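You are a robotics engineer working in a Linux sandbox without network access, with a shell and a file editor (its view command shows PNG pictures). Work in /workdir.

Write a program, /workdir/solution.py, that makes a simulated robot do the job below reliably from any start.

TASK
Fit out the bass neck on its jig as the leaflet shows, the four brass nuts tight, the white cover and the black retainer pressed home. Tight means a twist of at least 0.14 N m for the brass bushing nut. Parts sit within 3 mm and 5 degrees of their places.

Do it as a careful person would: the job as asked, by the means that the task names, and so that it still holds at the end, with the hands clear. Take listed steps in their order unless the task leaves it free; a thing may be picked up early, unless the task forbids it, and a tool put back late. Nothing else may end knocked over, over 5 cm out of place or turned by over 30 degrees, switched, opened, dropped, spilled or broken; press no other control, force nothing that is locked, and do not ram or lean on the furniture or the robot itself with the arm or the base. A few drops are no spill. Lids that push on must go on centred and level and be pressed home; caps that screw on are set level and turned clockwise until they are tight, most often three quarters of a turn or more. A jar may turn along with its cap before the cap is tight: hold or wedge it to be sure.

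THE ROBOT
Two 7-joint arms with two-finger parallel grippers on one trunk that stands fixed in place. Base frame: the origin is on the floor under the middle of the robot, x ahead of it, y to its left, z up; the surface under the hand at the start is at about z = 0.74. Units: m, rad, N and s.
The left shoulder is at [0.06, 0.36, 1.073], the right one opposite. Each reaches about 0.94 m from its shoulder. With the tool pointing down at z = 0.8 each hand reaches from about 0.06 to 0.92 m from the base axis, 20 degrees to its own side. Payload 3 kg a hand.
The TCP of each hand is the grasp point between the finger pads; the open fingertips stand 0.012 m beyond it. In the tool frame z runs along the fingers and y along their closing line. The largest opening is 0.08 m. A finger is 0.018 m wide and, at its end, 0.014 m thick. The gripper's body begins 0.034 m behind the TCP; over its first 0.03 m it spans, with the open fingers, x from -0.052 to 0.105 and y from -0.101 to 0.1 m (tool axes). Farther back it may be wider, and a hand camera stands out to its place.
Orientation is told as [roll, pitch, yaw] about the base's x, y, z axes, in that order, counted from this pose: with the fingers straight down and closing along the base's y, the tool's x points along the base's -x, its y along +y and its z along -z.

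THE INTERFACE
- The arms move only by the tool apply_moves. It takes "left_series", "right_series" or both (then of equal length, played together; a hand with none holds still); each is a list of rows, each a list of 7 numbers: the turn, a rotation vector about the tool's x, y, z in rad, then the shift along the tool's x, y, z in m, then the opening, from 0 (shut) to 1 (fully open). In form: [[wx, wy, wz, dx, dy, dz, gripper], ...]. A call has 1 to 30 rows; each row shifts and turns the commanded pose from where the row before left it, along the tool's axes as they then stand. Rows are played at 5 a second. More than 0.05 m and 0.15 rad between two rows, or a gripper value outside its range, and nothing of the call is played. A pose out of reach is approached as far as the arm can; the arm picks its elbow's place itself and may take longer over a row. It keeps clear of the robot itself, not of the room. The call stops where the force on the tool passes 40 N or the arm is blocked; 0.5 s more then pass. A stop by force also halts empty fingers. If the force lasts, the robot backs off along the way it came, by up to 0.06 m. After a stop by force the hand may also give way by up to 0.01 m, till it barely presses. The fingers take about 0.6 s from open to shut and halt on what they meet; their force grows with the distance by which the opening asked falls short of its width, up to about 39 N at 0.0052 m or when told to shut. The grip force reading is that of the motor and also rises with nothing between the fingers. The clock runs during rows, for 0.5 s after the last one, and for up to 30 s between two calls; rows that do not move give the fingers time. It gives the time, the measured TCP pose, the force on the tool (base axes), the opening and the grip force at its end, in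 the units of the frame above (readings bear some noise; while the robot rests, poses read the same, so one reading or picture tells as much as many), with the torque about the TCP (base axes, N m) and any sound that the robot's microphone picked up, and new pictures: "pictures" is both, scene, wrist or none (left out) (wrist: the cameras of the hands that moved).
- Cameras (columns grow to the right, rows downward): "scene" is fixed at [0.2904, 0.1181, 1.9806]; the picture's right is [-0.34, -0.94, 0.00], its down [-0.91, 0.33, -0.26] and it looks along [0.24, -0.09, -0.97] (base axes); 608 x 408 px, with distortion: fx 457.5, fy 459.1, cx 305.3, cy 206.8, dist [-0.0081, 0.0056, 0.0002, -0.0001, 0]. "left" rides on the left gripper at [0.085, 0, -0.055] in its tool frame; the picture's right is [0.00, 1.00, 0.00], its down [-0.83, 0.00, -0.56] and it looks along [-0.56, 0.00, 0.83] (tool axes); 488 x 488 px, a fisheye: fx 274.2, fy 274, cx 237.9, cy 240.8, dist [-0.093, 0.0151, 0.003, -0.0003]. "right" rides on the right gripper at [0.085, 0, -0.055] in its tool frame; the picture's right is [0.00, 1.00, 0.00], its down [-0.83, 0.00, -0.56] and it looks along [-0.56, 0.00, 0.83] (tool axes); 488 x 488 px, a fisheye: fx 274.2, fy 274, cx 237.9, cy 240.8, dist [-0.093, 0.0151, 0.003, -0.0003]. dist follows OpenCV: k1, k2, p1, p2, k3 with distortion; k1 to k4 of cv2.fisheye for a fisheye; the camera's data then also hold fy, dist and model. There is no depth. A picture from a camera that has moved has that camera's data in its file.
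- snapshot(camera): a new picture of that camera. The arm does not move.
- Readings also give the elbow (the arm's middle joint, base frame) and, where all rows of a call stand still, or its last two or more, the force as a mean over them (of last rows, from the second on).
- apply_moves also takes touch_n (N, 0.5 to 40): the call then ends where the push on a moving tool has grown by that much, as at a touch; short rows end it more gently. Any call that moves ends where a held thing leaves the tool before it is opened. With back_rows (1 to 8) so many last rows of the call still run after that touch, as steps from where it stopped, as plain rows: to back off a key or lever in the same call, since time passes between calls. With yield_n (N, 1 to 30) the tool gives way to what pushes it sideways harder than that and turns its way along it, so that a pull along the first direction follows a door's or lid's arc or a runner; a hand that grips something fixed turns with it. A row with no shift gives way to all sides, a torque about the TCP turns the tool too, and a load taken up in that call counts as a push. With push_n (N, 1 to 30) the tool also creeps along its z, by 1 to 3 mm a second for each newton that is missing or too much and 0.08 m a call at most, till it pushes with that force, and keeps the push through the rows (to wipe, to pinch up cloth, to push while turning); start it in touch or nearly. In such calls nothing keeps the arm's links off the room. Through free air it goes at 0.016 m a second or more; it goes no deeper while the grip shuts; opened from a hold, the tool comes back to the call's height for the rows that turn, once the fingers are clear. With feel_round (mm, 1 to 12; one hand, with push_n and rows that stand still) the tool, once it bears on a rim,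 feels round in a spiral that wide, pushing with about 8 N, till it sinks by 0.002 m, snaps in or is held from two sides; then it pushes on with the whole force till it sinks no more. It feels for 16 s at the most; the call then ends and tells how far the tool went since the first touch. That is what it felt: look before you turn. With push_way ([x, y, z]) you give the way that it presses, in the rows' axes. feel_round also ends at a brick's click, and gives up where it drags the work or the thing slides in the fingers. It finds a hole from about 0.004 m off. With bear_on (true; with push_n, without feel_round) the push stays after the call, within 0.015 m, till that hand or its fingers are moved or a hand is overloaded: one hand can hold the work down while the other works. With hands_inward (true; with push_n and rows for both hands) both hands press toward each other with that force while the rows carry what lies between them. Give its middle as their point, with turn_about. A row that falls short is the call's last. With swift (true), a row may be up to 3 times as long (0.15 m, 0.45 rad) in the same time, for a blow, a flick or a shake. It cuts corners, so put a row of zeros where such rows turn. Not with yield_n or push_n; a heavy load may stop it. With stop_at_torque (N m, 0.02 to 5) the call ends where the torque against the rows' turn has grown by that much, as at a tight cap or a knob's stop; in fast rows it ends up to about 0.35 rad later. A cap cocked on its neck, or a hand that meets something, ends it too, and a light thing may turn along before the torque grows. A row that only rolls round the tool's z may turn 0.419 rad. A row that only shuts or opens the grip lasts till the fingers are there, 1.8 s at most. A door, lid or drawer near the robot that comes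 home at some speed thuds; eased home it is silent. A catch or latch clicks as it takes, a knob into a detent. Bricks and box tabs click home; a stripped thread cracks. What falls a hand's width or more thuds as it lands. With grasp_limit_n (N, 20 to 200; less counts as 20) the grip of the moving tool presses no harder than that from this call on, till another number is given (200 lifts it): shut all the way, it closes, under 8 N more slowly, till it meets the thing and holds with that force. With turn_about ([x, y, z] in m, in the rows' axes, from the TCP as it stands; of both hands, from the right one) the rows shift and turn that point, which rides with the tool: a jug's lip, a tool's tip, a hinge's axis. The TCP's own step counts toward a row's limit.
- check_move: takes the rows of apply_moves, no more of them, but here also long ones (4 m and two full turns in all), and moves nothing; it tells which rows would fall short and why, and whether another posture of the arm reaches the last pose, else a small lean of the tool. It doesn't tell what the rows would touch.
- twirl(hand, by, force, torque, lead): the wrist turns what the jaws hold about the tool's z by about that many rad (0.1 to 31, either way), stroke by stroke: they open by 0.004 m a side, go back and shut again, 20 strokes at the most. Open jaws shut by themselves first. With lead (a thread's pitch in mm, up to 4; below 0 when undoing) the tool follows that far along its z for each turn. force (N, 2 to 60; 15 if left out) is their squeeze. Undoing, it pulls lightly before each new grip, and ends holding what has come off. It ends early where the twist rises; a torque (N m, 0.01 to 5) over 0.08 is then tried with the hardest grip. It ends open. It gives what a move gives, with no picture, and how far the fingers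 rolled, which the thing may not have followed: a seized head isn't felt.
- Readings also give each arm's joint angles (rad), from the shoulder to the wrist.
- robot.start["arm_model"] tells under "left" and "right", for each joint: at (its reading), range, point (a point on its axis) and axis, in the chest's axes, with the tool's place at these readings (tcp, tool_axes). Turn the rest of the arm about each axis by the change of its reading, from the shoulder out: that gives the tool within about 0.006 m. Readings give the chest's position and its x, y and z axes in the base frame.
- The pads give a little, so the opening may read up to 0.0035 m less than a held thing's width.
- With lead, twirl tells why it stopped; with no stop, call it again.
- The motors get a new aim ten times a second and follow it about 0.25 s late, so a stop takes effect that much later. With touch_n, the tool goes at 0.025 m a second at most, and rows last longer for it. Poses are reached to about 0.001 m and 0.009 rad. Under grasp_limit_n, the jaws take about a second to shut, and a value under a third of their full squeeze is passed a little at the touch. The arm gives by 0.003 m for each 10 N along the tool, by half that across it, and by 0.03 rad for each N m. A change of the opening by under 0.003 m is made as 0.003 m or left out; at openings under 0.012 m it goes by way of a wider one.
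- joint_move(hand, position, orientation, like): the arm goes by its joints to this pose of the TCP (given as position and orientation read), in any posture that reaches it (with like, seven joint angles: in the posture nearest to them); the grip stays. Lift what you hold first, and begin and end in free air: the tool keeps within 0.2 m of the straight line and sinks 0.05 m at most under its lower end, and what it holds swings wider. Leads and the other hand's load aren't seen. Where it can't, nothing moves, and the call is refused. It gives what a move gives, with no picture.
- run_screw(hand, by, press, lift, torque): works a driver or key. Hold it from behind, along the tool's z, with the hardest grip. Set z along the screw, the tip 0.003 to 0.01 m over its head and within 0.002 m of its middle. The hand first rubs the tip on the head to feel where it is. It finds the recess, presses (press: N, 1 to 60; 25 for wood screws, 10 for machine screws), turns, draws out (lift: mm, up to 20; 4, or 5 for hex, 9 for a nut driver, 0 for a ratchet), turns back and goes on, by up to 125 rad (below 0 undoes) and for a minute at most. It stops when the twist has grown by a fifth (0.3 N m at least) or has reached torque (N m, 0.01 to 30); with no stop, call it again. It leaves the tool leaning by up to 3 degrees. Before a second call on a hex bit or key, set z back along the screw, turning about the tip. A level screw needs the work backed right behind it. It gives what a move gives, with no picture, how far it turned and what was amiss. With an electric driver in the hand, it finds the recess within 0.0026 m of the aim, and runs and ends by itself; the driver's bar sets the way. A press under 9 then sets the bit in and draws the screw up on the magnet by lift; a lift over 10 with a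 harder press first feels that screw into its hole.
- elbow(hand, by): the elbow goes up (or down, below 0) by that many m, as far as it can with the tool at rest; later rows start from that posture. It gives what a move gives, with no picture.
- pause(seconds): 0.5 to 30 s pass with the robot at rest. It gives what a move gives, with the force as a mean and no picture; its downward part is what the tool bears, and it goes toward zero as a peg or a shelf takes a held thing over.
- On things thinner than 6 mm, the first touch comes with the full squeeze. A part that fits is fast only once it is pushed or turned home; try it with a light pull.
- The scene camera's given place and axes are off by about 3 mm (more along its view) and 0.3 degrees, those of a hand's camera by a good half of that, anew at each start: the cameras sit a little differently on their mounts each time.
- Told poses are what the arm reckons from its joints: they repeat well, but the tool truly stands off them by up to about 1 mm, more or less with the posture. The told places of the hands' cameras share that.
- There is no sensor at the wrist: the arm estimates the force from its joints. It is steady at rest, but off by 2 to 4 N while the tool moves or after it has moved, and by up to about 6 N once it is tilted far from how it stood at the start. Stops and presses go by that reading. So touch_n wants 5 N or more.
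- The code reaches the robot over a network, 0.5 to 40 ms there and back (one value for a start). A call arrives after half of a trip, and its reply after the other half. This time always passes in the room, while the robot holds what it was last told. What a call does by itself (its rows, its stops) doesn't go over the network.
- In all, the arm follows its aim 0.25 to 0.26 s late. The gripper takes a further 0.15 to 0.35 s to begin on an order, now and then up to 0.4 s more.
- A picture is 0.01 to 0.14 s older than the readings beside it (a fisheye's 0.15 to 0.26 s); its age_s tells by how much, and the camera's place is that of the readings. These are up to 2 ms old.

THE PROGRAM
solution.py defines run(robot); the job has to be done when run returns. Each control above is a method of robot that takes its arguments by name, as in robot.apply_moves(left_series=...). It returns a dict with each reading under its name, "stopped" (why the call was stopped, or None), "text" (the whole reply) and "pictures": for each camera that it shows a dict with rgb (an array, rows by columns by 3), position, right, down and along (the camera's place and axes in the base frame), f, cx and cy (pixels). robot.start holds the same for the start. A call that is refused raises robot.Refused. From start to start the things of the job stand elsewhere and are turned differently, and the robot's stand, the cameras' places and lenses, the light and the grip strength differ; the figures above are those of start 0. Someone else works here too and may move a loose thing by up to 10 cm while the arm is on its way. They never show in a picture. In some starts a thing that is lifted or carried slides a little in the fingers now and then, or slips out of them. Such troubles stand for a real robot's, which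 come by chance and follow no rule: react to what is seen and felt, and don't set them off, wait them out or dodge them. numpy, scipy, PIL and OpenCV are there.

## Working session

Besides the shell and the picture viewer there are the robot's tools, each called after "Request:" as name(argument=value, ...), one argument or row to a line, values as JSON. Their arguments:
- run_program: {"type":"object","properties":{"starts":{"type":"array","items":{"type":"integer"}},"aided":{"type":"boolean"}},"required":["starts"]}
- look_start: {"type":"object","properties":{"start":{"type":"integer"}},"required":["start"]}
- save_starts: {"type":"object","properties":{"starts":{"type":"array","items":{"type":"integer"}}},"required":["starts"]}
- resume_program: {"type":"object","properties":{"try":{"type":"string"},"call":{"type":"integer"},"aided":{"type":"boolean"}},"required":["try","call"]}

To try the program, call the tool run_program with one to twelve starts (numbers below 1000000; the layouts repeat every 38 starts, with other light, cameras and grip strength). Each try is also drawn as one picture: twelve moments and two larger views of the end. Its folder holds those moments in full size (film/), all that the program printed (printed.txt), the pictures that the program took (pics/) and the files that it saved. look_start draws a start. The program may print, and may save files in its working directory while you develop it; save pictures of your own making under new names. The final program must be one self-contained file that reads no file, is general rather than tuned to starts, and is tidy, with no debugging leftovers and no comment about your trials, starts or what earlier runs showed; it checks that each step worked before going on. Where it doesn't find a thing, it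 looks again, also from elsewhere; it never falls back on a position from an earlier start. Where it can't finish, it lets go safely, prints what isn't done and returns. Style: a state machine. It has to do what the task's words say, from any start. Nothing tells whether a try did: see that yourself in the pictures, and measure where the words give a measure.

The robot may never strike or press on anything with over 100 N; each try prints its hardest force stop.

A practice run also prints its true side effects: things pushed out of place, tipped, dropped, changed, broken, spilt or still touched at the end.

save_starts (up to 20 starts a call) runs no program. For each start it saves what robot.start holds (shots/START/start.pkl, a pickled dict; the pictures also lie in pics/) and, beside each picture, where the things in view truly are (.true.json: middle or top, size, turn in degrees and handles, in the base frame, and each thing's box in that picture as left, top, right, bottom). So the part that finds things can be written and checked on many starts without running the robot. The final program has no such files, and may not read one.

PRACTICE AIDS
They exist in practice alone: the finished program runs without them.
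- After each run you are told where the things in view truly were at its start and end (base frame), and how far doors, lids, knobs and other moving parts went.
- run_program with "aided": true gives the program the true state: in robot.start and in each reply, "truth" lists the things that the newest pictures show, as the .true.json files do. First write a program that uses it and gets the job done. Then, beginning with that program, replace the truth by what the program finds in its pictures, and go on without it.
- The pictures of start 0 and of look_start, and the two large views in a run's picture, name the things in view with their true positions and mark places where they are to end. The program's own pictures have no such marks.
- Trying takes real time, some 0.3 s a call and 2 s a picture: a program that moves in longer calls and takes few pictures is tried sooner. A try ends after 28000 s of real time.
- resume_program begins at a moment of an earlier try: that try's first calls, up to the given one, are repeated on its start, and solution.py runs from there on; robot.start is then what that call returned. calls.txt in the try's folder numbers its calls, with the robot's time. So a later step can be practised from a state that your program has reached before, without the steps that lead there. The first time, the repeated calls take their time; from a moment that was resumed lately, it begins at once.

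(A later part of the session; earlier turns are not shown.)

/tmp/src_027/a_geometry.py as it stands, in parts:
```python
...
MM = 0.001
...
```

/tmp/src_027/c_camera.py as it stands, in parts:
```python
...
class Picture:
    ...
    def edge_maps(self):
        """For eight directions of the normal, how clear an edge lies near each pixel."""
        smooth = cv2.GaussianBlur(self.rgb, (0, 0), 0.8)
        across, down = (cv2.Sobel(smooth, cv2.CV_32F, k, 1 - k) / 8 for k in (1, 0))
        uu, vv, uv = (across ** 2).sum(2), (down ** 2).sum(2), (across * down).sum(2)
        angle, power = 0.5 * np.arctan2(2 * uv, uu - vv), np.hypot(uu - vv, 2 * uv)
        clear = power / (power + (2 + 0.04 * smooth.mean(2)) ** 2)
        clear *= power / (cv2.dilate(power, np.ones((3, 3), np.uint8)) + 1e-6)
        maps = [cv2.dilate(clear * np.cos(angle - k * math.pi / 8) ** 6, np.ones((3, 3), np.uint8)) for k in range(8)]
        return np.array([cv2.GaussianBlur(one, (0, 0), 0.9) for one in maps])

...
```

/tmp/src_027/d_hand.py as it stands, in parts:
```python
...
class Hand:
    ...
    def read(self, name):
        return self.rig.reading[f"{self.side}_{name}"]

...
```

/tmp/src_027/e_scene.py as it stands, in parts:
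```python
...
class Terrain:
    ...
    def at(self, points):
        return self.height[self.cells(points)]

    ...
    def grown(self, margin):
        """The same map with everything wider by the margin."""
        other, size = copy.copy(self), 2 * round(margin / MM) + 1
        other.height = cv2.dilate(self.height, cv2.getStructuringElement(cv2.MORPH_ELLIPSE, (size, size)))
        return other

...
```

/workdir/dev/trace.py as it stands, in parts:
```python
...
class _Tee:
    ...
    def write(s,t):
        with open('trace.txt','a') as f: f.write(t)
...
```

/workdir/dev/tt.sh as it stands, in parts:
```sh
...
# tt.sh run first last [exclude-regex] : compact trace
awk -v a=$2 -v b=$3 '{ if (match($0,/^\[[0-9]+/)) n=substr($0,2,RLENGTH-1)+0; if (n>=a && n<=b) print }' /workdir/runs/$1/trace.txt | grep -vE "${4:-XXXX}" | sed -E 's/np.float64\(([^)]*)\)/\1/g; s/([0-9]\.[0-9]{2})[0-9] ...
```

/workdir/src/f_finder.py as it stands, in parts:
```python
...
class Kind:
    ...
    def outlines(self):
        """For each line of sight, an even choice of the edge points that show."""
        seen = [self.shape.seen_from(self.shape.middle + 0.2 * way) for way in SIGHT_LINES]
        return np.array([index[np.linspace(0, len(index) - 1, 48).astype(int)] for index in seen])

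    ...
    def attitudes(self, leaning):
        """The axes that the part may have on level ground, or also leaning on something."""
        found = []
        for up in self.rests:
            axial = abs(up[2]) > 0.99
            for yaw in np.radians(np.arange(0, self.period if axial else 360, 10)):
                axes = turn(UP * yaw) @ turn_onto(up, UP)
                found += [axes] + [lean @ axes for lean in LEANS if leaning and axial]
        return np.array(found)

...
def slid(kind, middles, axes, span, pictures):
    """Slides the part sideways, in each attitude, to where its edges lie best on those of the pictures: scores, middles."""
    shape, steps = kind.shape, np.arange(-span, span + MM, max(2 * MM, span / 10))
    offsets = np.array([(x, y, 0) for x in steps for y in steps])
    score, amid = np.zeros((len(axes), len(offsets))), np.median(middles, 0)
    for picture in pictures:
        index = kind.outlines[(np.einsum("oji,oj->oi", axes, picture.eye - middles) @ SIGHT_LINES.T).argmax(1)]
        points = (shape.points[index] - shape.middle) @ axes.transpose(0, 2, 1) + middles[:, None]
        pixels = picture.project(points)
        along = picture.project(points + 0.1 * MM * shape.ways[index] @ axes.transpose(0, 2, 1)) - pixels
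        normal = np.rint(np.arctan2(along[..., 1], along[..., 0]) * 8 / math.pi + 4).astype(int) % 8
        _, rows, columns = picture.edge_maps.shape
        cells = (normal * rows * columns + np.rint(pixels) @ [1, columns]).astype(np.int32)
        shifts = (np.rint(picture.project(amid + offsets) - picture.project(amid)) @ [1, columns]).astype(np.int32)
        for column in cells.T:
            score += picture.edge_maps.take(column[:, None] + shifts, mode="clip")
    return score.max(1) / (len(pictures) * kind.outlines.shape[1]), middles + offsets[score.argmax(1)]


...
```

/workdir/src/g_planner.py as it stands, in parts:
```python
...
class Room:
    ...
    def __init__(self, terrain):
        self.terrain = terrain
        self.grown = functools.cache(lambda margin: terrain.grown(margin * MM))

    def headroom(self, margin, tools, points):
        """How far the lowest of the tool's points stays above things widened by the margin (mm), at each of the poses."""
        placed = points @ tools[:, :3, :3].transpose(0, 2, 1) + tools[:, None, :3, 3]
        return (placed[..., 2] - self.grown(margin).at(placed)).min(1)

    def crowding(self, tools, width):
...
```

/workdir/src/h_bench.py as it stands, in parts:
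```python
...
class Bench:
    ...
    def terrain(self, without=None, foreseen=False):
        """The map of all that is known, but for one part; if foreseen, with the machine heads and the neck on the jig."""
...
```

Request:
run_program(
  starts=[6,23,28,29,33,34,35,37,27,30,32,15],
  aided=true,
)

```text
start 6: the program ran to its end; ended at 801 s after 380 calls; force stops 0; side effects: none; picture: runs/028_start6/film.png
truly, at the start (base frame, m): machine head middle [0.408, -0.197, 0.767], turned 67.0 degrees; machine head middle [0.363, -0.296, 0.767], turned -66.0 degrees; machine head middle [0.474, -0.464, 0.767], turned 122.0 degrees; machine head middle [0.397, -0.39, 0.767], turned 170.0 degrees; bass neck middle [0.375, 0.227, 0.753], turned -89.0 degrees; headstock washer middle [0.525, -0.227, 0.757], turned -90.0 degrees; headstock washer middle [0.525, -0.279, 0.757], turned -90.0 degrees; headstock washer middle [0.525, -0.331, 0.757], turned -90.0 degrees; headstock washer middle [0.525, -0.383, 0.757], turned -90.0 degrees; bone string nut middle [0.587, -0.345, 0.754], turned -13.0 degrees; brass bushing nut middle [0.55, -0.444, 0.744], turned 125.0 degrees; brass bushing nut middle [0.696, -0.264, 0.744], turned 80.0 degrees; brass bushing nut middle [0.73, -0.461, 0.744], turned 46.0 degrees; brass bushing nut middle [0.466, -0.026, 0.744], turned -99.0 degrees; truss rod cover middle [0.594, -0.271, 0.753], turned -178.0 degrees; round string retainer middle [0.537, -0.184, 0.75], turned 54.0 degrees
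truly, at the end (base frame, m): machine head middle [0.612, -0.11, 0.797], turned -90.0 degrees; machine head middle [0.519, -0.045, 0.797], turned 90.0 degrees; machine head middle [0.519, -0.11, 0.797], turned 90.0 degrees; machine head middle [0.612, -0.045, 0.797], turned -90.0 degrees; bass neck middle [0.565, 0.217, 0.797], turned -90.0 degrees; headstock washer middle [0.542, -0.045, 0.8], turned -38.0 degrees; headstock washer middle [0.59, -0.11, 0.8], turned -36.0 degrees; headstock washer middle [0.589, -0.045, 0.8], turned -35.0 degrees; headstock washer middle [0.542, -0.11, 0.8], turned -36.0 degrees; bone string nut middle [0.565, 0.037, 0.811], turned -89.0 degrees; brass bushing nut middle [0.541, -0.11, 0.81], turned 106.0 degrees; brass bushing nut middle [0.589, -0.11, 0.81], turned 166.0 degrees; brass bushing nut middle [0.541, -0.045, 0.81], turned 106.0 degrees; brass bushing nut middle [0.589, -0.045, 0.81], turned -15.0 degrees; truss rod cover middle [0.566, -0.001, 0.798], turned -89.0 degrees; round string retainer middle [0.566, -0.077, 0.8], turned 70.0 degrees
DONE {'MACHINE_HEADS': 1} [380 t=801] real 1834

start 23: the program ran to its end; ended at 1020 s after 547 calls; force stops 0; side effects: none; picture: runs/028_start23/film.png
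truly, at the start (base frame, m): machine head middle [0.516, -0.228, 0.767], turned -1.0 degrees; machine head middle [0.511, -0.336, 0.767], turned -96.0 degrees; machine head middle [0.433, -0.267, 0.767], turned 82.0 degrees; machine head middle [0.46, -0.119, 0.767], turned 32.0 degrees; bass neck middle [0.48, 0.354, 0.753], turned -91.0 degrees; headstock washer middle [0.625, -0.127, 0.757], turned -90.0 degrees; headstock washer middle [0.625, -0.179, 0.757], turned -90.0 degrees; headstock washer middle [0.625, -0.231, 0.757], turned -90.0 degrees; headstock washer middle [0.625, -0.283, 0.757], turned -90.0 degrees; bone string nut middle [0.79, -0.118, 0.746], turned -142.0 degrees; brass bushing nut middle [0.571, 0.077, 0.744], turned 105.0 degrees; brass bushing nut middle [0.607, -0.381, 0.744], turned -20.0 degrees; brass bushing nut middle [0.829, -0.233, 0.744], turned -49.0 degrees; brass bushing nut middle [0.551, -0.155, 0.744], turned 92.0 degrees; truss rod cover middle [0.609, -0.431, 0.745], turned 3.0 degrees; round string retainer middle [0.557, -0.037, 0.75], turned -178.0 degrees
truly, at the end (base frame, m): machine head middle [0.712, 0.055, 0.797], turned -90.0 degrees; machine head middle [0.618, 0.055, 0.797], turned 90.0 degrees; machine head middle [0.618, -0.01, 0.797], turned 90.0 degrees; machine head middle [0.712, -0.01, 0.797], turned -90.0 degrees; bass neck middle [0.665, 0.317, 0.797], turned -90.0 degrees; headstock washer middle [0.641, 0.055, 0.8], turned -39.0 degrees; headstock washer middle [0.641, -0.009, 0.8], turned -43.0 degrees; headstock washer middle [0.689, 0.056, 0.8], turned -41.0 degrees; headstock washer middle [0.689, -0.009, 0.8], turned -49.0 degrees; bone string nut middle [0.664, 0.138, 0.811],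 turned -90.0 degrees; brass bushing nut middle [0.689, 0.055, 0.81], turned -149.0 degrees; brass bushing nut middle [0.641, -0.01, 0.81], turned -14.0 degrees; brass bushing nut middle [0.689, -0.01, 0.81], turned -15.0 degrees; brass bushing nut middle [0.641, 0.055, 0.81], turned -165.0 degrees; truss rod cover middle [0.665, 0.1, 0.798], turned -90.0 degrees; round string retainer middle [0.665, 0.023, 0.8], turned -153.0 degrees
DONE {'MACHINE_HEADS': 1, 'NUTS': 1, 'BONE_NUT': 1} [547 t=1020] real 2327

start 28: the program ran to its end; ended at 765 s after 401 calls; force stops 0; side effects: none; picture: runs/028_start28/film.png
truly, at the start (base frame, m): machine head middle [0.405, -0.159, 0.767], turned 53.0 degrees; machine head middle [0.415, -0.253, 0.767], turned -101.0 degrees; machine head middle [0.395, -0.328, 0.767], turned 4.0 degrees; machine head middle [0.416, -0.463, 0.767], turned 56.0 degrees; bass neck middle [0.38, 0.302, 0.753], turned -90.0 degrees; headstock washer middle [0.525, -0.177, 0.757], turned -90.0 degrees; headstock washer middle [0.525, -0.229, 0.757], turned -90.0 degrees; headstock washer middle [0.525, -0.281, 0.757], turned -90.0 degrees; headstock washer middle [0.525, -0.333, 0.757], turned -90.0 degrees; bone string nut middle [0.698, -0.441, 0.746], turned -146.0 degrees; brass bushing nut middle [0.667, 0.013, 0.744], turned -117.0 degrees; brass bushing nut middle [0.721, -0.138, 0.744], turned -174.0 degrees; brass bushing nut middle [0.73, -0.228, 0.744], turned 145.0 degrees; brass bushing nut middle [0.433, -0.399, 0.744], turned -46.0 degrees; truss rod cover middle [0.585, -0.337, 0.753], turned 121.0 degrees; round string retainer middle [0.551, -0.424, 0.75], turned -83.0 degrees
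truly, at the end (base frame, m): machine head middle [0.612, -0.06, 0.797], turned -90.0 degrees; machine head middle [0.519, 0.005, 0.797], turned 90.0 degrees; machine head middle [0.612, 0.005, 0.797], turned -90.0 degrees; machine head middle [0.519, -0.06, 0.797], turned 90.0 degrees; bass neck middle [0.565, 0.266, 0.797], turned -90.0 degrees; headstock washer middle [0.59, -0.06, 0.8], turned -38.0 degrees; headstock washer middle [0.542, -0.06, 0.8], turned -49.0 degrees; headstock washer middle [0.542, 0.005, 0.8], turned -39.0 degrees; headstock washer middle [0.59, 0.005, 0.8], turned -47.0 degrees; bone string nut middle [0.565, 0.087, 0.811], turned 90.0 degrees; brass bushing nut middle [0.541, 0.005, 0.81], turned -74.0 degrees; brass bushing nut middle [0.589, -0.06, 0.81], turned 165.0 degrees; brass bushing nut middle [0.541, -0.06, 0.81], turned 166.0 degrees; brass bushing nut middle [0.589, 0.005, 0.81], turned -15.0 degrees; truss rod cover middle [0.566, 0.048, 0.798], turned -90.0 degrees; round string retainer middle [0.566, -0.028, 0.8], turned -41.0 degrees
DONE {'MACHINE_HEADS': 1} [401 t=765] real 1900

start 29: the program ran to its end; ended at 769 s after 396 calls; force stops 0; side effects: none; picture: runs/028_start29/film.png
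truly, at the start (base frame, m): machine head middle [0.36, -0.017, 0.767], turned -99.0 degrees; machine head middle [0.412, -0.165, 0.767], turned 67.0 degrees; machine head middle [0.496, -0.342, 0.767], turned 98.0 degrees; machine head middle [0.393, -0.272, 0.767], turned -19.0 degrees; bass neck middle [0.411, 0.405, 0.753], turned -89.0 degrees; headstock washer middle [0.525, -0.077, 0.757], turned -90.0 degrees; headstock washer middle [0.525, -0.129, 0.757], turned -90.0 degrees; headstock washer middle [0.525, -0.181, 0.757], turned -90.0 degrees; headstock washer middle [0.525, -0.233, 0.757], turned -90.0 degrees; bone string nut middle [0.458, -0.292, 0.746], turned 55.0 degrees; brass bushing nut middle [0.348, -0.109, 0.744], turned 11.0 degrees; brass bushing nut middle [0.795, -0.145, 0.744], turned -153.0 degrees; brass bushing nut middle [0.715, -0.208, 0.744], turned 47.0 degrees; brass bushing nut middle [0.601, -0.11, 0.752], turned -79.0 degrees; truss rod cover middle [0.675, 0.132, 0.745], turned -171.0 degrees; round string retainer middle [0.482, -0.041, 0.75], turned -50.0 degrees
truly, at the end (base frame, m): machine head middle [0.518, 0.04, 0.797], turned 90.0 degrees; machine head middle [0.518, 0.105, 0.797], turned 90.0 degrees; machine head middle [0.612, 0.105, 0.797], turned -90.0 degrees; machine head middle [0.612, 0.04, 0.797], turned -90.0 degrees; bass neck middle [0.564, 0.367, 0.797], turned -90.0 degrees; headstock washer middle [0.589, 0.041, 0.8], turned -47.0 degrees; headstock washer middle [0.541, 0.041, 0.8], turned -37.0 degrees; headstock washer middle [0.588, 0.106, 0.8], turned -23.0 degrees; headstock washer middle [0.541, 0.106, 0.8], turned -37.0 degrees; bone string nut middle [0.565, 0.188, 0.811], turned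 -90.0 degrees; brass bushing nut middle [0.589, 0.105, 0.81], turned 0.0 degrees; brass bushing nut middle [0.541, 0.105, 0.81], turned -119.0 degrees; brass bushing nut middle [0.541, 0.04, 0.81], turned 61.0 degrees; brass bushing nut middle [0.589, 0.04, 0.81], turned -75.0 degrees; truss rod cover middle [0.564, 0.15, 0.798], turned -89.0 degrees; round string retainer middle [0.564, 0.074, 0.8], turned -40.0 degrees
DONE {} [396 t=769] real 1923

start 33: the program did not end by itself; ended at 86 s after 42 calls; force stops 0; side effects: none; picture: runs/028_start33/film.png
truly, at the start (base frame, m): machine head middle [0.602, -0.01, 0.767], turned -4.0 degrees; machine head middle [0.51, -0.021, 0.767], turned -51.0 degrees; machine head middle [0.59, -0.132, 0.767], turned -171.0 degrees; machine head middle [0.518, -0.168, 0.767], turned -179.0 degrees; bass neck middle [0.531, 0.432, 0.753], turned -88.0 degrees; headstock washer middle [0.691, -0.046, 0.757], turned -94.0 degrees; headstock washer middle [0.688, -0.098, 0.757], turned -94.0 degrees; headstock washer middle [0.685, -0.15, 0.757], turned -94.0 degrees; headstock washer middle [0.682, -0.202, 0.757], turned -94.0 degrees; bone string nut middle [0.54, -0.259, 0.746], turned -111.0 degrees; brass bushing nut middle [0.619, -0.266, 0.744], turned -159.0 degrees; brass bushing nut middle [0.624, 0.099, 0.744], turned 104.0 degrees; brass bushing nut middle [0.671, -0.296, 0.744], turned 7.0 degrees; brass bushing nut middle [0.524, -0.093, 0.744], turned -40.0 degrees; truss rod cover middle [0.748, -0.031, 0.753], turned -9.0 degrees; round string retainer middle [0.825, -0.085, 0.758], turned 154.0 degrees
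truly, at the end (base frame, m): machine head middle [0.602, -0.01, 0.767], turned -4.0 degrees; machine head middle [0.51, -0.021, 0.767], turned -51.0 degrees; machine head middle [0.59, -0.132, 0.767], turned -171.0 degrees; machine head middle [0.518, -0.168, 0.767], turned -179.0 degrees; bass neck middle [0.531, 0.432, 0.753], turned -88.0 degrees; headstock washer middle [0.691, -0.046, 0.757], turned -94.0 degrees; headstock washer middle [0.688, -0.098, 0.757], turned -94.0 degrees; headstock washer middle [0.685, -0.15, 0.757], turned -94.0 degrees; headstock washer middle [0.682, -0.202, 0.757], turned -94.0 degrees; bone string nut middle [0.54, -0.259, 0.746], turned -111.0 degrees; brass bushing nut middle [0.619, -0.266, 0.744], turned -159.0 degrees; brass bushing nut middle [0.624, 0.099, 0.744], turned 104.0 degrees; brass bushing nut middle [0.671, -0.296, 0.744], turned 7.0 degrees; brass bushing nut middle [0.524, -0.093, 0.744], turned -40.0 degrees; truss rod cover middle [0.748, -0.031, 0.753], turned -9.0 degrees; round string retainer middle [0.825, -0.085, 0.758], turned 154.0 degrees

start 34: the program ran to its end; ended at 907 s after 484 calls; force stops 0; side effects: none; picture: runs/028_start34/film.png
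truly, at the start (base frame, m): machine head middle [0.393, -0.283, 0.767], turned 5.0 degrees; machine head middle [0.374, -0.477, 0.767], turned 75.0 degrees; machine head middle [0.775, -0.364, 0.767], turned -99.0 degrees; machine head middle [0.53, -0.507, 0.767], turned -166.0 degrees; bass neck middle [0.371, 0.233, 0.753], turned -88.0 degrees; headstock washer middle [0.525, -0.227, 0.757], turned -90.0 degrees; headstock washer middle [0.525, -0.279, 0.757], turned -90.0 degrees; headstock washer middle [0.525, -0.331, 0.757], turned -90.0 degrees; headstock washer middle [0.525, -0.383, 0.757], turned -90.0 degrees; bone string nut middle [0.615, -0.196, 0.754], turned 106.0 degrees; brass bushing nut middle [0.462, 0.056, 0.744], turned 40.0 degrees; brass bushing nut middle [0.457, -0.109, 0.744], turned -132.0 degrees; brass bushing nut middle [0.777, -0.301, 0.744], turned 50.0 degrees; brass bushing nut middle [0.439, -0.416, 0.744], turned 27.0 degrees; truss rod cover middle [0.65, -0.097, 0.745], turned 129.0 degrees; round string retainer middle [0.416, -0.192, 0.75], turned -97.0 degrees
truly, at the end (base frame, m): machine head middle [0.518, -0.045, 0.797], turned 90.0 degrees; machine head middle [0.518, -0.11, 0.797], turned 90.0 degrees; machine head middle [0.612, -0.045, 0.797], turned -90.0 degrees; machine head middle [0.612, -0.11, 0.797], turned -90.0 degrees; bass neck middle [0.565, 0.216, 0.797], turned -90.0 degrees; headstock washer middle [0.542, -0.11, 0.8], turned -33.0 degrees; headstock washer middle [0.59, -0.045, 0.8], turned -32.0 degrees; headstock washer middle [0.542, -0.045, 0.8], turned -32.0 degrees; headstock washer middle [0.59, -0.11, 0.8], turned -32.0 degrees; bone string nut middle [0.565, 0.036, 0.811],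 turned 90.0 degrees; brass bushing nut middle [0.589, -0.11, 0.81], turned 105.0 degrees; brass bushing nut middle [0.541, -0.045, 0.81], turned -75.0 degrees; brass bushing nut middle [0.541, -0.11, 0.81], turned 45.0 degrees; brass bushing nut middle [0.589, -0.045, 0.81], turned 45.0 degrees; truss rod cover middle [0.566, -0.002, 0.798], turned -89.0 degrees; round string retainer middle [0.566, -0.078, 0.8], turned -102.0 degrees
DONE {} [484 t=907] real 2115

start 35: the program did not end by itself; ended at 103 s after 38 calls; force stops 0; side effects: none; picture: runs/028_start35/film.png
truly, at the start (base frame, m): machine head middle [0.523, -0.22, 0.767], turned -64.0 degrees; machine head middle [0.657, -0.421, 0.767], turned 25.0 degrees; machine head middle [0.535, -0.135, 0.767], turned -156.0 degrees; machine head middle [0.56, -0.344, 0.767], turned -85.0 degrees; bass neck middle [0.523, 0.307, 0.753], turned -87.0 degrees; headstock washer middle [0.675, -0.177, 0.757], turned -90.0 degrees; headstock washer middle [0.675, -0.229, 0.757], turned -90.0 degrees; headstock washer middle [0.675, -0.281, 0.757], turned -90.0 degrees; headstock washer middle [0.675, -0.333, 0.757], turned -90.0 degrees; bone string nut middle [0.81, 0.115, 0.746], turned 19.0 degrees; brass bushing nut middle [0.882, -0.348, 0.744], turned -89.0 degrees; brass bushing nut middle [0.6, -0.162, 0.744], turned -56.0 degrees; brass bushing nut middle [0.875, -0.222, 0.744], turned 149.0 degrees; brass bushing nut middle [0.858, -0.388, 0.744], turned -140.0 degrees; truss rod cover middle [0.924, -0.23, 0.745], turned 177.0 degrees; round string retainer middle [0.783, -0.364, 0.758], turned -74.0 degrees
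truly, at the end (base frame, m): machine head middle [0.523, -0.22, 0.767], turned -64.0 degrees; machine head middle [0.657, -0.421, 0.767], turned 25.0 degrees; machine head middle [0.535, -0.135, 0.767], turned -156.0 degrees; machine head middle [0.56, -0.344, 0.767], turned -85.0 degrees; bass neck middle [0.523, 0.307, 0.753], turned -87.0 degrees; headstock washer middle [0.675, -0.177, 0.757], turned -90.0 degrees; headstock washer middle [0.675, -0.229, 0.757], turned -90.0 degrees; headstock washer middle [0.675, -0.281, 0.757], turned -90.0 degrees; headstock washer middle [0.675, -0.333, 0.757], turned -90.0 degrees; bone string nut middle [0.81, 0.115, 0.746], turned 19.0 degrees; brass bushing nut middle [0.882, -0.348, 0.744], turned -89.0 degrees; brass bushing nut middle [0.6, -0.162, 0.744], turned -56.0 degrees; brass bushing nut middle [0.875, -0.222, 0.744], turned 149.0 degrees; brass bushing nut middle [0.858, -0.388, 0.744], turned -140.0 degrees; truss rod cover middle [0.924, -0.23, 0.745], turned 177.0 degrees; round string retainer middle [0.783, -0.364, 0.758], turned -74.0 degrees

start 37: the program ran to its end; ended at 909 s after 455 calls; force stops 0; side effects: none; picture: runs/028_start37/film.png
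truly, at the start (base frame, m): machine head middle [0.455, -0.088, 0.767], turned 166.0 degrees; machine head middle [0.696, -0.281, 0.767], turned -150.0 degrees; machine head middle [0.521, -0.334, 0.767], turned 74.0 degrees; machine head middle [0.599, -0.267, 0.767], turned -162.0 degrees; bass neck middle [0.453, 0.377, 0.753], turned -89.0 degrees; headstock washer middle [0.587, -0.014, 0.757], turned -93.0 degrees; headstock washer middle [0.584, -0.066, 0.757], turned -93.0 degrees; headstock washer middle [0.581, -0.118, 0.757], turned -93.0 degrees; headstock washer middle [0.578, -0.17, 0.757], turned -93.0 degrees; bone string nut middle [0.476, -0.235, 0.746], turned -162.0 degrees; brass bushing nut middle [0.882, -0.154, 0.744], turned 84.0 degrees; brass bushing nut middle [0.631, -0.028, 0.752], turned -139.0 degrees; brass bushing nut middle [0.528, -0.184, 0.744], turned 9.0 degrees; brass bushing nut middle [0.691, 0.009, 0.752], turned 128.0 degrees; truss rod cover middle [0.4, -0.175, 0.745], turned -76.0 degrees; round string retainer middle [0.685, 0.095, 0.75], turned 7.0 degrees
truly, at the end (base frame, m): machine head middle [0.568, 0.155, 0.797], turned 90.0 degrees; machine head middle [0.662, 0.155, 0.797], turned -90.0 degrees; machine head middle [0.662, 0.09, 0.797], turned -90.0 degrees; machine head middle [0.568, 0.09, 0.797], turned 90.0 degrees; bass neck middle [0.614, 0.417, 0.797], turned -90.0 degrees; headstock washer middle [0.64, 0.156, 0.8], turned -22.0 degrees; headstock washer middle [0.592, 0.091, 0.8], turned -16.0 degrees; headstock washer middle [0.591, 0.156, 0.8], turned -26.0 degrees; headstock washer middle [0.64, 0.091, 0.8], turned -35.0 degrees; bone string nut middle [0.614, 0.238, 0.811], turned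 -89.0 degrees; brass bushing nut middle [0.591, 0.155, 0.81], turned 121.0 degrees; brass bushing nut middle [0.639, 0.09, 0.81], turned 180.0 degrees; brass bushing nut middle [0.639, 0.155, 0.81], turned 120.0 degrees; brass bushing nut middle [0.591, 0.09, 0.81], turned 120.0 degrees; truss rod cover middle [0.615, 0.2, 0.798], turned -89.0 degrees; round string retainer middle [0.616, 0.123, 0.8], turned -89.0 degrees
DONE {} [455 t=908] real 2260

start 27: the program ran to its end; ended at 1132 s after 551 calls; force stops 0; side effects: none; picture: runs/028_start27/film.png
truly, at the start (base frame, m): machine head middle [0.374, -0.012, 0.767], turned -31.0 degrees; machine head middle [0.29, 0.032, 0.767], turned 116.0 degrees; machine head middle [0.535, -0.23, 0.767], turned 13.0 degrees; machine head middle [0.389, -0.153, 0.767], turned 84.0 degrees; bass neck middle [0.346, 0.47, 0.753], turned -95.0 degrees; headstock washer middle [0.475, 0.023, 0.757], turned -90.0 degrees; headstock washer middle [0.475, -0.029, 0.757], turned -90.0 degrees; headstock washer middle [0.475, -0.081, 0.757], turned -90.0 degrees; headstock washer middle [0.475, -0.133, 0.757], turned -90.0 degrees; bone string nut middle [0.769, -0.113, 0.746], turned 104.0 degrees; brass bushing nut middle [0.338, -0.082, 0.744], turned -74.0 degrees; brass bushing nut middle [0.469, -0.224, 0.744], turned 85.0 degrees; brass bushing nut middle [0.517, -0.152, 0.752], turned -113.0 degrees; brass bushing nut middle [0.281, -0.07, 0.744], turned 118.0 degrees; truss rod cover middle [0.619, -0.095, 0.749], turned -116.0 degrees; round string retainer middle [0.528, 0.009, 0.758], turned -67.0 degrees
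truly, at the end (base frame, m): machine head middle [0.562, 0.141, 0.797], turned -90.0 degrees; machine head middle [0.469, 0.205, 0.797], turned 90.0 degrees; machine head middle [0.469, 0.14, 0.797], turned 90.0 degrees; machine head middle [0.562, 0.205, 0.797], turned -90.0 degrees; bass neck middle [0.514, 0.467, 0.797], turned -90.0 degrees; headstock washer middle [0.54, 0.14, 0.8], turned -17.0 degrees; headstock washer middle [0.492, 0.14, 0.8], turned -22.0 degrees; headstock washer middle [0.491, 0.205, 0.8], turned -9.0 degrees; headstock washer middle [0.54, 0.206, 0.8], turned -22.0 degrees; bone string nut middle [0.517, 0.288, 0.811], turned 90.0 degrees; brass bushing nut middle [0.491, 0.205, 0.81], turned -59.0 degrees; brass bushing nut middle [0.539, 0.14, 0.81], turned 121.0 degrees; brass bushing nut middle [0.539, 0.205, 0.81], turned -119.0 degrees; brass bushing nut middle [0.491, 0.14, 0.81], turned 121.0 degrees; truss rod cover middle [0.515, 0.249, 0.798], turned -90.0 degrees; round string retainer middle [0.516, 0.173, 0.8], turned -66.0 degrees
DONE {'NUTS': 1, 'COVER': 1} [551 t=1132] real 2485

start 30: the program ran to its end; ended at 766 s after 393 calls; force stops 0; side effects: none; picture: runs/028_start30/film.png
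truly, at the start (base frame, m): machine head middle [0.415, -0.113, 0.767], turned 95.0 degrees; machine head middle [0.389, -0.181, 0.767], turned -88.0 degrees; machine head middle [0.393, -0.264, 0.767], turned -55.0 degrees; machine head middle [0.36, -0.361, 0.767], turned 150.0 degrees; bass neck middle [0.36, 0.311, 0.753], turned -89.0 degrees; headstock washer middle [0.539, -0.106, 0.757], turned -90.0 degrees; headstock washer middle [0.539, -0.158, 0.757], turned -90.0 degrees; headstock washer middle [0.539, -0.21, 0.757], turned -90.0 degrees; headstock washer middle [0.539, -0.262, 0.757], turned -90.0 degrees; bone string nut middle [0.666, -0.082, 0.754], turned 90.0 degrees; brass bushing nut middle [0.504, -0.4, 0.744], turned 11.0 degrees; brass bushing nut middle [0.676, 0.023, 0.744], turned -143.0 degrees; brass bushing nut middle [0.317, -0.11, 0.744], turned 121.0 degrees; brass bushing nut middle [0.461, 0.097, 0.744], turned 16.0 degrees; truss rod cover middle [0.612, -0.386, 0.745], turned -151.0 degrees; round string retainer middle [0.469, -0.174, 0.75], turned -102.0 degrees
truly, at the end (base frame, m): machine head middle [0.612, -0.01, 0.797], turned -90.0 degrees; machine head middle [0.519, -0.01, 0.797], turned 90.0 degrees; machine head middle [0.612, 0.055, 0.797], turned -90.0 degrees; machine head middle [0.519, 0.055, 0.797], turned 90.0 degrees; bass neck middle [0.564, 0.316, 0.797], turned -90.0 degrees; headstock washer middle [0.542, 0.055, 0.8], turned -21.0 degrees; headstock washer middle [0.59, 0.055, 0.8], turned -38.0 degrees; headstock washer middle [0.589, -0.01, 0.8], turned -39.0 degrees; headstock washer middle [0.542, -0.011, 0.8], turned -37.0 degrees; bone string nut middle [0.565, 0.137, 0.811], turned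 90.0 degrees; brass bushing nut middle [0.589, -0.01, 0.81], turned 46.0 degrees; brass bushing nut middle [0.541, 0.055, 0.81], turned -59.0 degrees; brass bushing nut middle [0.541, -0.01, 0.81], turned 105.0 degrees; brass bushing nut middle [0.589, 0.055, 0.81], turned 121.0 degrees; truss rod cover middle [0.566, 0.099, 0.798], turned -91.0 degrees; round string retainer middle [0.566, 0.022, 0.8], turned -102.0 degrees
DONE {} [393 t=766] real 2012

start 32: the program ran to its end; ended at 734 s after 385 calls; force stops 0; side effects: none; picture: runs/028_start32/film.png
truly, at the start (base frame, m): machine head middle [0.495, -0.249, 0.767], turned -68.0 degrees; machine head middle [0.538, -0.162, 0.767], turned -94.0 degrees; machine head middle [0.425, -0.184, 0.767], turned -2.0 degrees; machine head middle [0.491, -0.395, 0.767], turned -5.0 degrees; bass neck middle [0.519, 0.334, 0.753], turned -87.0 degrees; headstock washer middle [0.625, -0.127, 0.757], turned -90.0 degrees; headstock washer middle [0.625, -0.179, 0.757], turned -90.0 degrees; headstock washer middle [0.625, -0.231, 0.757], turned -90.0 degrees; headstock washer middle [0.625, -0.283, 0.757], turned -90.0 degrees; bone string nut middle [0.905, -0.276, 0.746], turned 116.0 degrees; brass bushing nut middle [0.661, -0.086, 0.748], turned 43.0 degrees; brass bushing nut middle [0.417, 0.08, 0.744], turned 144.0 degrees; brass bushing nut middle [0.684, -0.187, 0.752], turned 8.0 degrees; brass bushing nut middle [0.693, -0.373, 0.744], turned 148.0 degrees; truss rod cover middle [0.702, -0.302, 0.753], turned 0.0 degrees; round string retainer middle [0.784, 0.063, 0.75], turned -132.0 degrees
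truly, at the end (base frame, m): machine head middle [0.712, 0.056, 0.797], turned -90.0 degrees; machine head middle [0.712, -0.01, 0.797], turned -90.0 degrees; machine head middle [0.619, 0.055, 0.797], turned 90.0 degrees; machine head middle [0.619, -0.01, 0.797], turned 90.0 degrees; bass neck middle [0.665, 0.316, 0.797], turned -90.0 degrees; headstock washer middle [0.689, -0.01, 0.8], turned -42.0 degrees; headstock washer middle [0.641, -0.01, 0.8], turned -37.0 degrees; headstock washer middle [0.641, 0.055, 0.8], turned -39.0 degrees; headstock washer middle [0.689, 0.055, 0.8], turned -36.0 degrees; bone string nut middle [0.665, 0.137, 0.811], turned 90.0 degrees; brass bushing nut middle [0.641, 0.055, 0.81], turned 31.0 degrees; brass bushing nut middle [0.689, 0.056, 0.81], turned 105.0 degrees; brass bushing nut middle [0.689, -0.01, 0.81], turned 46.0 degrees; brass bushing nut middle [0.641, -0.01, 0.81], turned 166.0 degrees; truss rod cover middle [0.666, 0.099, 0.798], turned -90.0 degrees; round string retainer middle [0.666, 0.022, 0.8], turned 165.0 degrees
DONE {} [385 t=734] real 1840

start 15: the program ran to its end; ended at 741 s after 403 calls; force stops 0; side effects: none; picture: runs/028_start15/film.png
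truly, at the start (base frame, m): machine head middle [0.427, -0.03, 0.767], turned 60.0 degrees; machine head middle [0.459, -0.308, 0.767], turned 149.0 degrees; machine head middle [0.491, -0.115, 0.767], turned -142.0 degrees; machine head middle [0.44, -0.212, 0.767], turned -160.0 degrees; bass neck middle [0.456, 0.392, 0.753], turned -91.0 degrees; headstock washer middle [0.575, -0.077, 0.757], turned -90.0 degrees; headstock washer middle [0.575, -0.129, 0.757], turned -90.0 degrees; headstock washer middle [0.575, -0.181, 0.757], turned -90.0 degrees; headstock washer middle [0.575, -0.233, 0.757], turned -90.0 degrees; bone string nut middle [0.517, -0.313, 0.746], turned -178.0 degrees; brass bushing nut middle [0.785, -0.211, 0.744], turned 115.0 degrees; brass bushing nut middle [0.565, -0.359, 0.744], turned -47.0 degrees; brass bushing nut middle [0.746, -0.004, 0.744], turned 114.0 degrees; brass bushing nut middle [0.51, -0.017, 0.744], turned 145.0 degrees; truss rod cover middle [0.677, -0.21, 0.753], turned 129.0 degrees; round string retainer middle [0.707, 0.157, 0.75], turned 21.0 degrees
truly, at the end (base frame, m): machine head middle [0.662, 0.105, 0.797], turned -90.0 degrees; machine head middle [0.569, 0.106, 0.797], turned 90.0 degrees; machine head middle [0.662, 0.04, 0.797], turned -90.0 degrees; machine head middle [0.569, 0.04, 0.797], turned 90.0 degrees; bass neck middle [0.614, 0.367, 0.797], turned -90.0 degrees; headstock washer middle [0.64, 0.04, 0.8], turned -39.0 degrees; headstock washer middle [0.592, 0.04, 0.8], turned -31.0 degrees; headstock washer middle [0.592, 0.105, 0.8], turned -15.0 degrees; headstock washer middle [0.64, 0.105, 0.8], turned -15.0 degrees; bone string nut middle [0.616, 0.187, 0.811], turned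 91.0 degrees; brass bushing nut middle [0.591, 0.106, 0.81], turned 121.0 degrees; brass bushing nut middle [0.639, 0.105, 0.81], turned 1.0 degrees; brass bushing nut middle [0.591, 0.04, 0.81], turned 165.0 degrees; brass bushing nut middle [0.639, 0.04, 0.81], turned 166.0 degrees; truss rod cover middle [0.616, 0.149, 0.798], turned -90.0 degrees; round string retainer middle [0.616, 0.073, 0.8], turned -54.0 degrees
DONE {} [403 t=741] real 1832
```

```bash
cd /workdir; for s in 33 35; do echo == $s; ls runs/028_start$s | grep -v "^p0" ; cat runs/028_start$s/printed.txt | tail; tail -5 runs/028_start$s/calls.txt | cut -c1-200; cat runs/028_start$s/trace.txt | cut -c1-300; ls -l --time-style=full-iso runs/028_start$s | awk '{print $7,$9}' | sort | tail -8; done; nproc; free -g; df -h /workdir
```

```text
== 33
calls.txt
film
film.png
log.txt
pics
printed.txt
solution.py
trace.txt
38 78.2 s apply_moves
39 79.5 s apply_moves
40 80.5 s apply_moves
41 84.5 s apply_moves
42 85.9 s apply_moves
[38 t=78]  found in 53s [('mach', [511.0, -21.0, 767.0], np.float64(0.64), 0), ('mach', [518.0, -170.0, 767.0], np.float64(0.66), 0), ('mach', [590.0, -133.0, 767.0], np.float64(0.64), 0), ('mach', [603.0, -11.0, 767.0], np.float64(0.59), 0), ('cove', [748.0, -32.0, 753.0], np.float64(0.75), 0), ('b
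14:20:41.671915530 p0036_right.pkl
14:20:46.623602151 p0038_right.pkl
14:28:22.153193111 trace.txt
14:28:27.467005050 p0040_right.pkl
14:28:34.939005366 pics
14:28:34.995005368 log.txt
14:28:35.009784127 p0042_right.pkl
14:32:00.319014028 film
== 35
calls.txt
film
film.png
log.txt
pics
printed.txt
solution.py
trace.txt
34 71.0 s apply_moves
35 71.7 s apply_moves
36 73.2 s apply_moves
37 74.0 s apply_moves
38 103.2 s apply_moves
[37 t=74]  found in 22s [('mach', [655.0, -420.0, 767.0], np.float64(0.65), 0), ('mach', [559.0, -342.0, 767.0], np.float64(0.64), 0), ('mach', [534.0, -134.0, 767.0], np.float64(0.64), 0), ('mach', [523.0, -219.0, 767.0], np.float64(0.64), 0), ('cove', [924.0, -229.0, 745.0], np.float64(0.72), 0), 
14:20:26.444427218 p0031_right.pkl
14:20:31.481098781 p0033_right.pkl
14:20:37.707775414 p0035_right.pkl
14:20:41.248152086 pics
14:20:41.271070353 p0037_right.pkl
14:22:10.962190475 trace.txt
14:22:48.918990771 log.txt
14:27:31.903002707 film
2
               total        used        free      shared  buff/cache   available
Mem:               3           0           2           0           0           3
Swap:              0           0           0
Filesystem      Size  Used Avail Use% Mounted on
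/dev/vda        252G   12G   70G  14% /
```

```bash
cd /workdir && for s in 33 35; do echo == $s; tail -c 900 runs/028_start$s/log.txt; echo; done; for s in 6 23 28 29 34 37 27 30 32 15; do echo $s $(ls -l --time-style=full-iso runs/028_start$s/p*.pkl | awk '{print substr($7,1,8)}' | sort | sed -n '1p;$p'); done; dmesg 2>/dev/null | tail -8; cat /sys/fs/cgroup/memory.max /sys/fs/cgroup/memory.events 2>/dev/null; free -m
```

```text
== 33
 0.0] g=1.000'} -> stop=None position=[0.5954, -0.0048, 0.8368] orientation=[-0.002, 0.096, 2.62] force=[0.9, 0.0, -1.4] torque=[-0.07, 0.2, 0.01] width=0.08 grasp_force=0.0 joint angles=[0.244, 0.63, 0.375, 1.869, -0.485, 0.688, -1.693] :: 
41 t=84.5 apply_moves {'right_series': '15 rows sum [-0.2101, 0.0007, 2.0828, 0.0011, -0.011, 0.0003] g=1.000'} -> stop=None position=[0.6084, -0.0049, 0.8363] orientation=[0.003, 0.101, 0.522] force=[0.0, -0.5, -0.9] torque=[-0.13, 0.06, 0.19] width=0.08 grasp_force=0.1 joint angles=[0.513, 0.67, 0.068, 1.705, -0.045, 0.869, 0.079] :: 
42 t=85.9 apply_moves {'right_series': '1 rows sum [0.0, 0.0, 0.0, 0.0, 0.0, 0.0] g=1.000'} -> stop=None position=[0.6087, -0.0055, 0.8363] orientation=[0.002, 0.101, 0.527] force=[-0.8, 0.1, 0.6] torque=[-0.19, -0.02, 0.18] width=0.08 grasp_force=0.0 joint angles=[0.511, 0.668, 0.07, 1.705, -0.047, 0.869, 0.073] :: 

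== 35
0'} -> stop=None position=[0.7991, -0.0079, 0.9121] orientation=[0.003, 0.353, 2.599] force=[0.6, -1.1, 0.2] torque=[-0.06, 0.15, 0.07] width=0.0801 grasp_force=0.0 joint angles=[0.349, 1.03, 0.288, 0.955, -0.634, 1.07, -1.838] :: 
37 t=74.0 apply_moves {'right_series': '1 rows sum [0.0, 0.0, 0.0, 0.0, 0.0, 0.0] g=1.000'} -> stop=None position=[0.7987, -0.0071, 0.9117] orientation=[0.001, 0.353, 2.599] force=[0.1, -1.1, -0.3] torque=[-0.07, 0.07, 0.12] width=0.0801 grasp_force=0.1 joint angles=[0.347, 1.03, 0.288, 0.958, -0.634, 1.066, -1.838] :: 
38 t=103.2 apply_moves {'right_series': '21 rows sum [-0.45, -0.3517, 2.5469, 0.4778, 0.2206, -0.071] g=1.000'} -> stop=None position=[0.3795, -0.5495, 1.0488] orientation=[0.003, -0.005, 0.002] force=[0.3, 0.4, -0.8] torque=[0.12, 0.11, -0.02] width=0.0801 grasp_force=0.0 joint angles=[-0.408, -0.529, -0.126, 2.651, -0.066, 1.014, -0.483] :: 

6 14:19:02 14:49:19
23 14:20:05 14:58:31
28 14:20:05 14:51:28
29 14:20:04 14:51:53
34 14:19:31 14:54:28
37 14:19:02 14:56:26
27 14:19:28 15:00:35
30 14:19:31 14:52:51
32 14:19:31 14:49:53
15 14:20:01 14:50:18
               total        used        free      shared  buff/cache   available
Mem:            3984         397        2819          13        1012        3586
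Swap:              0           0           0
```

```bash
cd /workdir && python3 - <<'E'
def sub(f,a,b):
    s=open(f).read(); assert s.count(a)==1,(f,a,s.count(a)); open(f,'w').write(s.replace(a,b))
sub('src/g_planner.py','''        placed = points @ tools[:, :3, :3].transpose(0, 2, 1) + tools[:, None, :3, 3]
        return (placed[..., 2] - self.grown(margin).at(placed)).min(1)
''','''        found = []
        for batch in np.array_split(tools, 1 + len(tools) * len(points) // 50000):
            placed = points @ batch[:, :3, :3].transpose(0, 2, 1) + batch[:, None, :3, 3]
            found.append((placed[..., 2] - self.grown(margin).at(placed)).min(1))
        return np.concatenate(found)
''')
sub('src/c_camera.py','''how clear an edge lies near each pixel."""''','''how clear an edge lies near each pixel (0 to 255)."""''')
sub('src/c_camera.py','''        return np.array([cv2.GaussianBlur(one, (0, 0), 0.9) for one in maps])''','''        return np.array([cv2.convertScaleAbs(cv2.GaussianBlur(one, (0, 0), 0.9), alpha=255) for one in maps])''')
sub('src/f_finder.py','''score, amid = np.zeros((len(axes), len(offsets))), np.median(middles, 0)''','''score, amid = np.zeros((len(axes), len(offsets)), np.uint16), np.median(middles, 0)''')
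sub('src/f_finder.py','''score.max(1) / (len(pictures) * kind.outlines.shape[1])''','''score.max(1) / (255 * len(pictures) * kind.outlines.shape[1])''')
sub('src/g_planner.py','''        self.terrain = terrain
        self.grown = functools.cache(lambda margin: terrain.grown(margin * MM))''','''        self.terrain = terrain
        self.grown = functools.cache(lambda margin: terrain.grown(margin * MM))''')
E
python3 -c "print(255*48*4)"; cd dev; python3 m1.py
```

```text
48960
start rss 11 peak 11 cpu 0.0
import rss 113 peak 113 cpu 0.5
11
pics rss 143 peak 143 cpu 0.5
leaflet rss 191 peak 226 cpu 1.2
corner rss 229 peak 229 cpu 1.8
board rss 209 peak 286 cpu 2.8
neck rss 206 peak 288 cpu 4.1
terrain rss 224 peak 288 cpu 4.1
odd rss 264 peak 288 cpu 8.2
round rss 267 peak 288 cpu 13.5
parts rss 314 peak 313 cpu 57.9
[('mac', np.float64(0.616), [543.4, -340.1, 740.1]), ('mac', np.float64(0.614), [592.5, -245.7, 740.2]), ('mac', np.float64(0.587), [685.7, -260.9, 740.1]), ('mac', np.float64(0.532), [461.4, -66.0, 740.1]), ('cov', np.float64(0.601), [400.4, -175.3, 740.1]), ('bon', np.float64(0.629), [476.6, -235.5, 740.1]), ('bra', np.float64(0.543), [692.4, 9.4, 748.1]), ('bra', np.float64(0.515), [883.8, -154.6, 740.0]), ('bra', np.float64(0.501), [528.9, -184.4, 740.0]), ('bra', np.float64(0.45), [631.6, -30.6, 747.9]), ('was', np.float64(0.606), [578.7, -169.7, 756.0]), ('was', np.float64(0.534), [581.8, -117.7, 756.0]), ('was', np.float64(0.526), [585.2, -66.1, 756.0]), ('was', np.float64(0.447), [589.6, -13.7, 756.0]), ('ret', np.float64(0.466), [525.9, -326.2, 742.1])]
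clear rss 293 peak 403 cpu 61.9
machine head rss 328 peak 403 cpu 67.1
cover rss 328 peak 403 cpu 67.2
bone nut rss 328 peak 403 cpu 67.4
brass nut rss 328 peak 403 cpu 67.6
washer rss 328 peak 403 cpu 67.8
retainer rss 328 peak 403 cpu 68.0
thorough rss 328 peak 403 cpu 68.6
```

```bash
cd /workdir && sed -i 's/len(offsets)), np.uint16)/len(offsets)), np.int32)/' src/f_finder.py && for s in 6 23 28 27; do echo == $s; grep -B3 -E "^[A-Z_]+: " runs/028_start$s/trace.txt | sed -E 's/np.float64\(([^)]*)\)/\1/g; s/, / /g; s/machine head/MH/g; s/ t=[0-9]+//' | cut -c1-150; done; for r in runs/028_*; do echo $r $(grep -c "insert False" $r/trace.txt) $(grep -c " neck \[" $r/trace.txt) $(grep -h "want 0.04[789]" $r/trace.txt | cut -c1-50 | head -2); done
```

```text
== 6
[94] MOVE MH [362.0 -297.0 767.0] seat right>right cost 0.6 lean 10,10 w14 p0.0
[96]  sure MH [-0.27 0.95 0.02] [-0.0 0.0 0.2] s=0.59 n=195
[99]  grasp w 0.0129 want 0.0137 miss [0.09 0.0 -0.74]
MACHINE_HEADS: the MH has slipped out of the fingers
== 23
[77] MOVE MH [511.0 -336.0 767.0] seat right>right cost 0.0 lean 0,0 w14 p0.0
[79]  sure MH [0.39 -0.72 0.02] [-0.0 -0.0 -0.15] s=0.59 n=244
[82]  grasp w 0.0132 want 0.0137 miss [-0.22 0.0 -0.3]
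MACHINE_HEADS: the MH has slipped out of the fingers
--
[294] MOVE brass nut [551.0 -154.0 744.0] seat right>right cost 0.0 lean 0,0 w19 p0.0
[296]  sure brass nut [0.25 -0.3 0.02] [0.0 -0.0 1.04] s=0.69 n=125
[299]  grasp w 0.0182 want 0.019 miss [-0.09 0.0 -0.46]
NUTS: the brass nut has slipped out of the fingers
--
[423] MOVE bone nut [456.0 32.0 746.0] seat right>right cost 0.4 lean 0,0 w5 p0.0
[425]  sure bone nut [0.23 -0.2 0.01] [0.0 -0.0 -0.21] s=0.66 n=96
[428]  grasp w 0.0036 want 0.005 miss [0.08 0.0 -0.0]
BONE_NUT: the bone nut has slipped out of the fingers
== 28
[82]  seen_in MH 1/1 True s=0.62 n=202 tones [0.32 0.11 0.03] off [-0.6 0.2 1.2]  TRUE [0.612 -0.059 0.797] -90.0 0
[82] MOVE MH [417.0 -253.0 767.0] seat right>right cost 0.2 lean 0,0 w14 p0.0
[84]  sure MH [0.18 -0.14 -0.0] [-0.0 0.0 -1.59] s=0.17 n=222
MACHINE_HEADS: the MH is not where it was
== 27
[302] STATE NUTS real 1632
[302] MOVE brass nut [337.0 -81.0 744.0] seat right>right cost 0.0 lean 0,0 w19 p0.0
[304]  sure brass nut [-0.03 0.03 0.0] [0.0 0.0 -2.03] s=0.29 n=124
NUTS: the brass nut is not where it was
--
[468]  UNWIND right [0.028 -0.602 -0.536 2.63 -0.333 1.07 -0.26]
[470]  sure cover [0.44 0.83 -0.44] [-0.09 0.23 -0.56] s=0.81 n=108
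[475]  grasp w 0.0198 want 0.0216 miss [0.54 0.0 0.58]
COVER: the cover has slipped out of the fingers
runs/028_start15 1 7 [140 t=288] grasp w 0.0485 want 0.0486 miss [0.0,
runs/028_start23 3 7 [191 t=411] grasp w 0.0484 want 0.0486 miss [0.19
runs/028_start27 5 7 [163 t=391] grasp w 0.0485 want 0.0486 miss [0.24
runs/028_start28 0 7 [153 t=333] grasp w 0.0484 want 0.0486 miss [-0.6
runs/028_start29 0 7 [128 t=281] grasp w 0.0485 want 0.0486 miss [-0.5
runs/028_start30 2 7 [143 t=326] grasp w 0.0485 want 0.0486 miss [-0.3
runs/028_start32 0 7 [139 t=302] grasp w 0.0486 want 0.0486 miss [-0.3
runs/028_start33 0 0
runs/028_start34 3 7 [195 t=418] grasp w 0.0486 want 0.0486 miss [0.19
runs/028_start35 0 0
runs/028_start37 4 7 [203 t=448] grasp w 0.0485 want 0.0486 miss [-0.3
runs/028_start6 0 7 [146 t=402] grasp w 0.0484 want 0.0486 miss [-0.0
```

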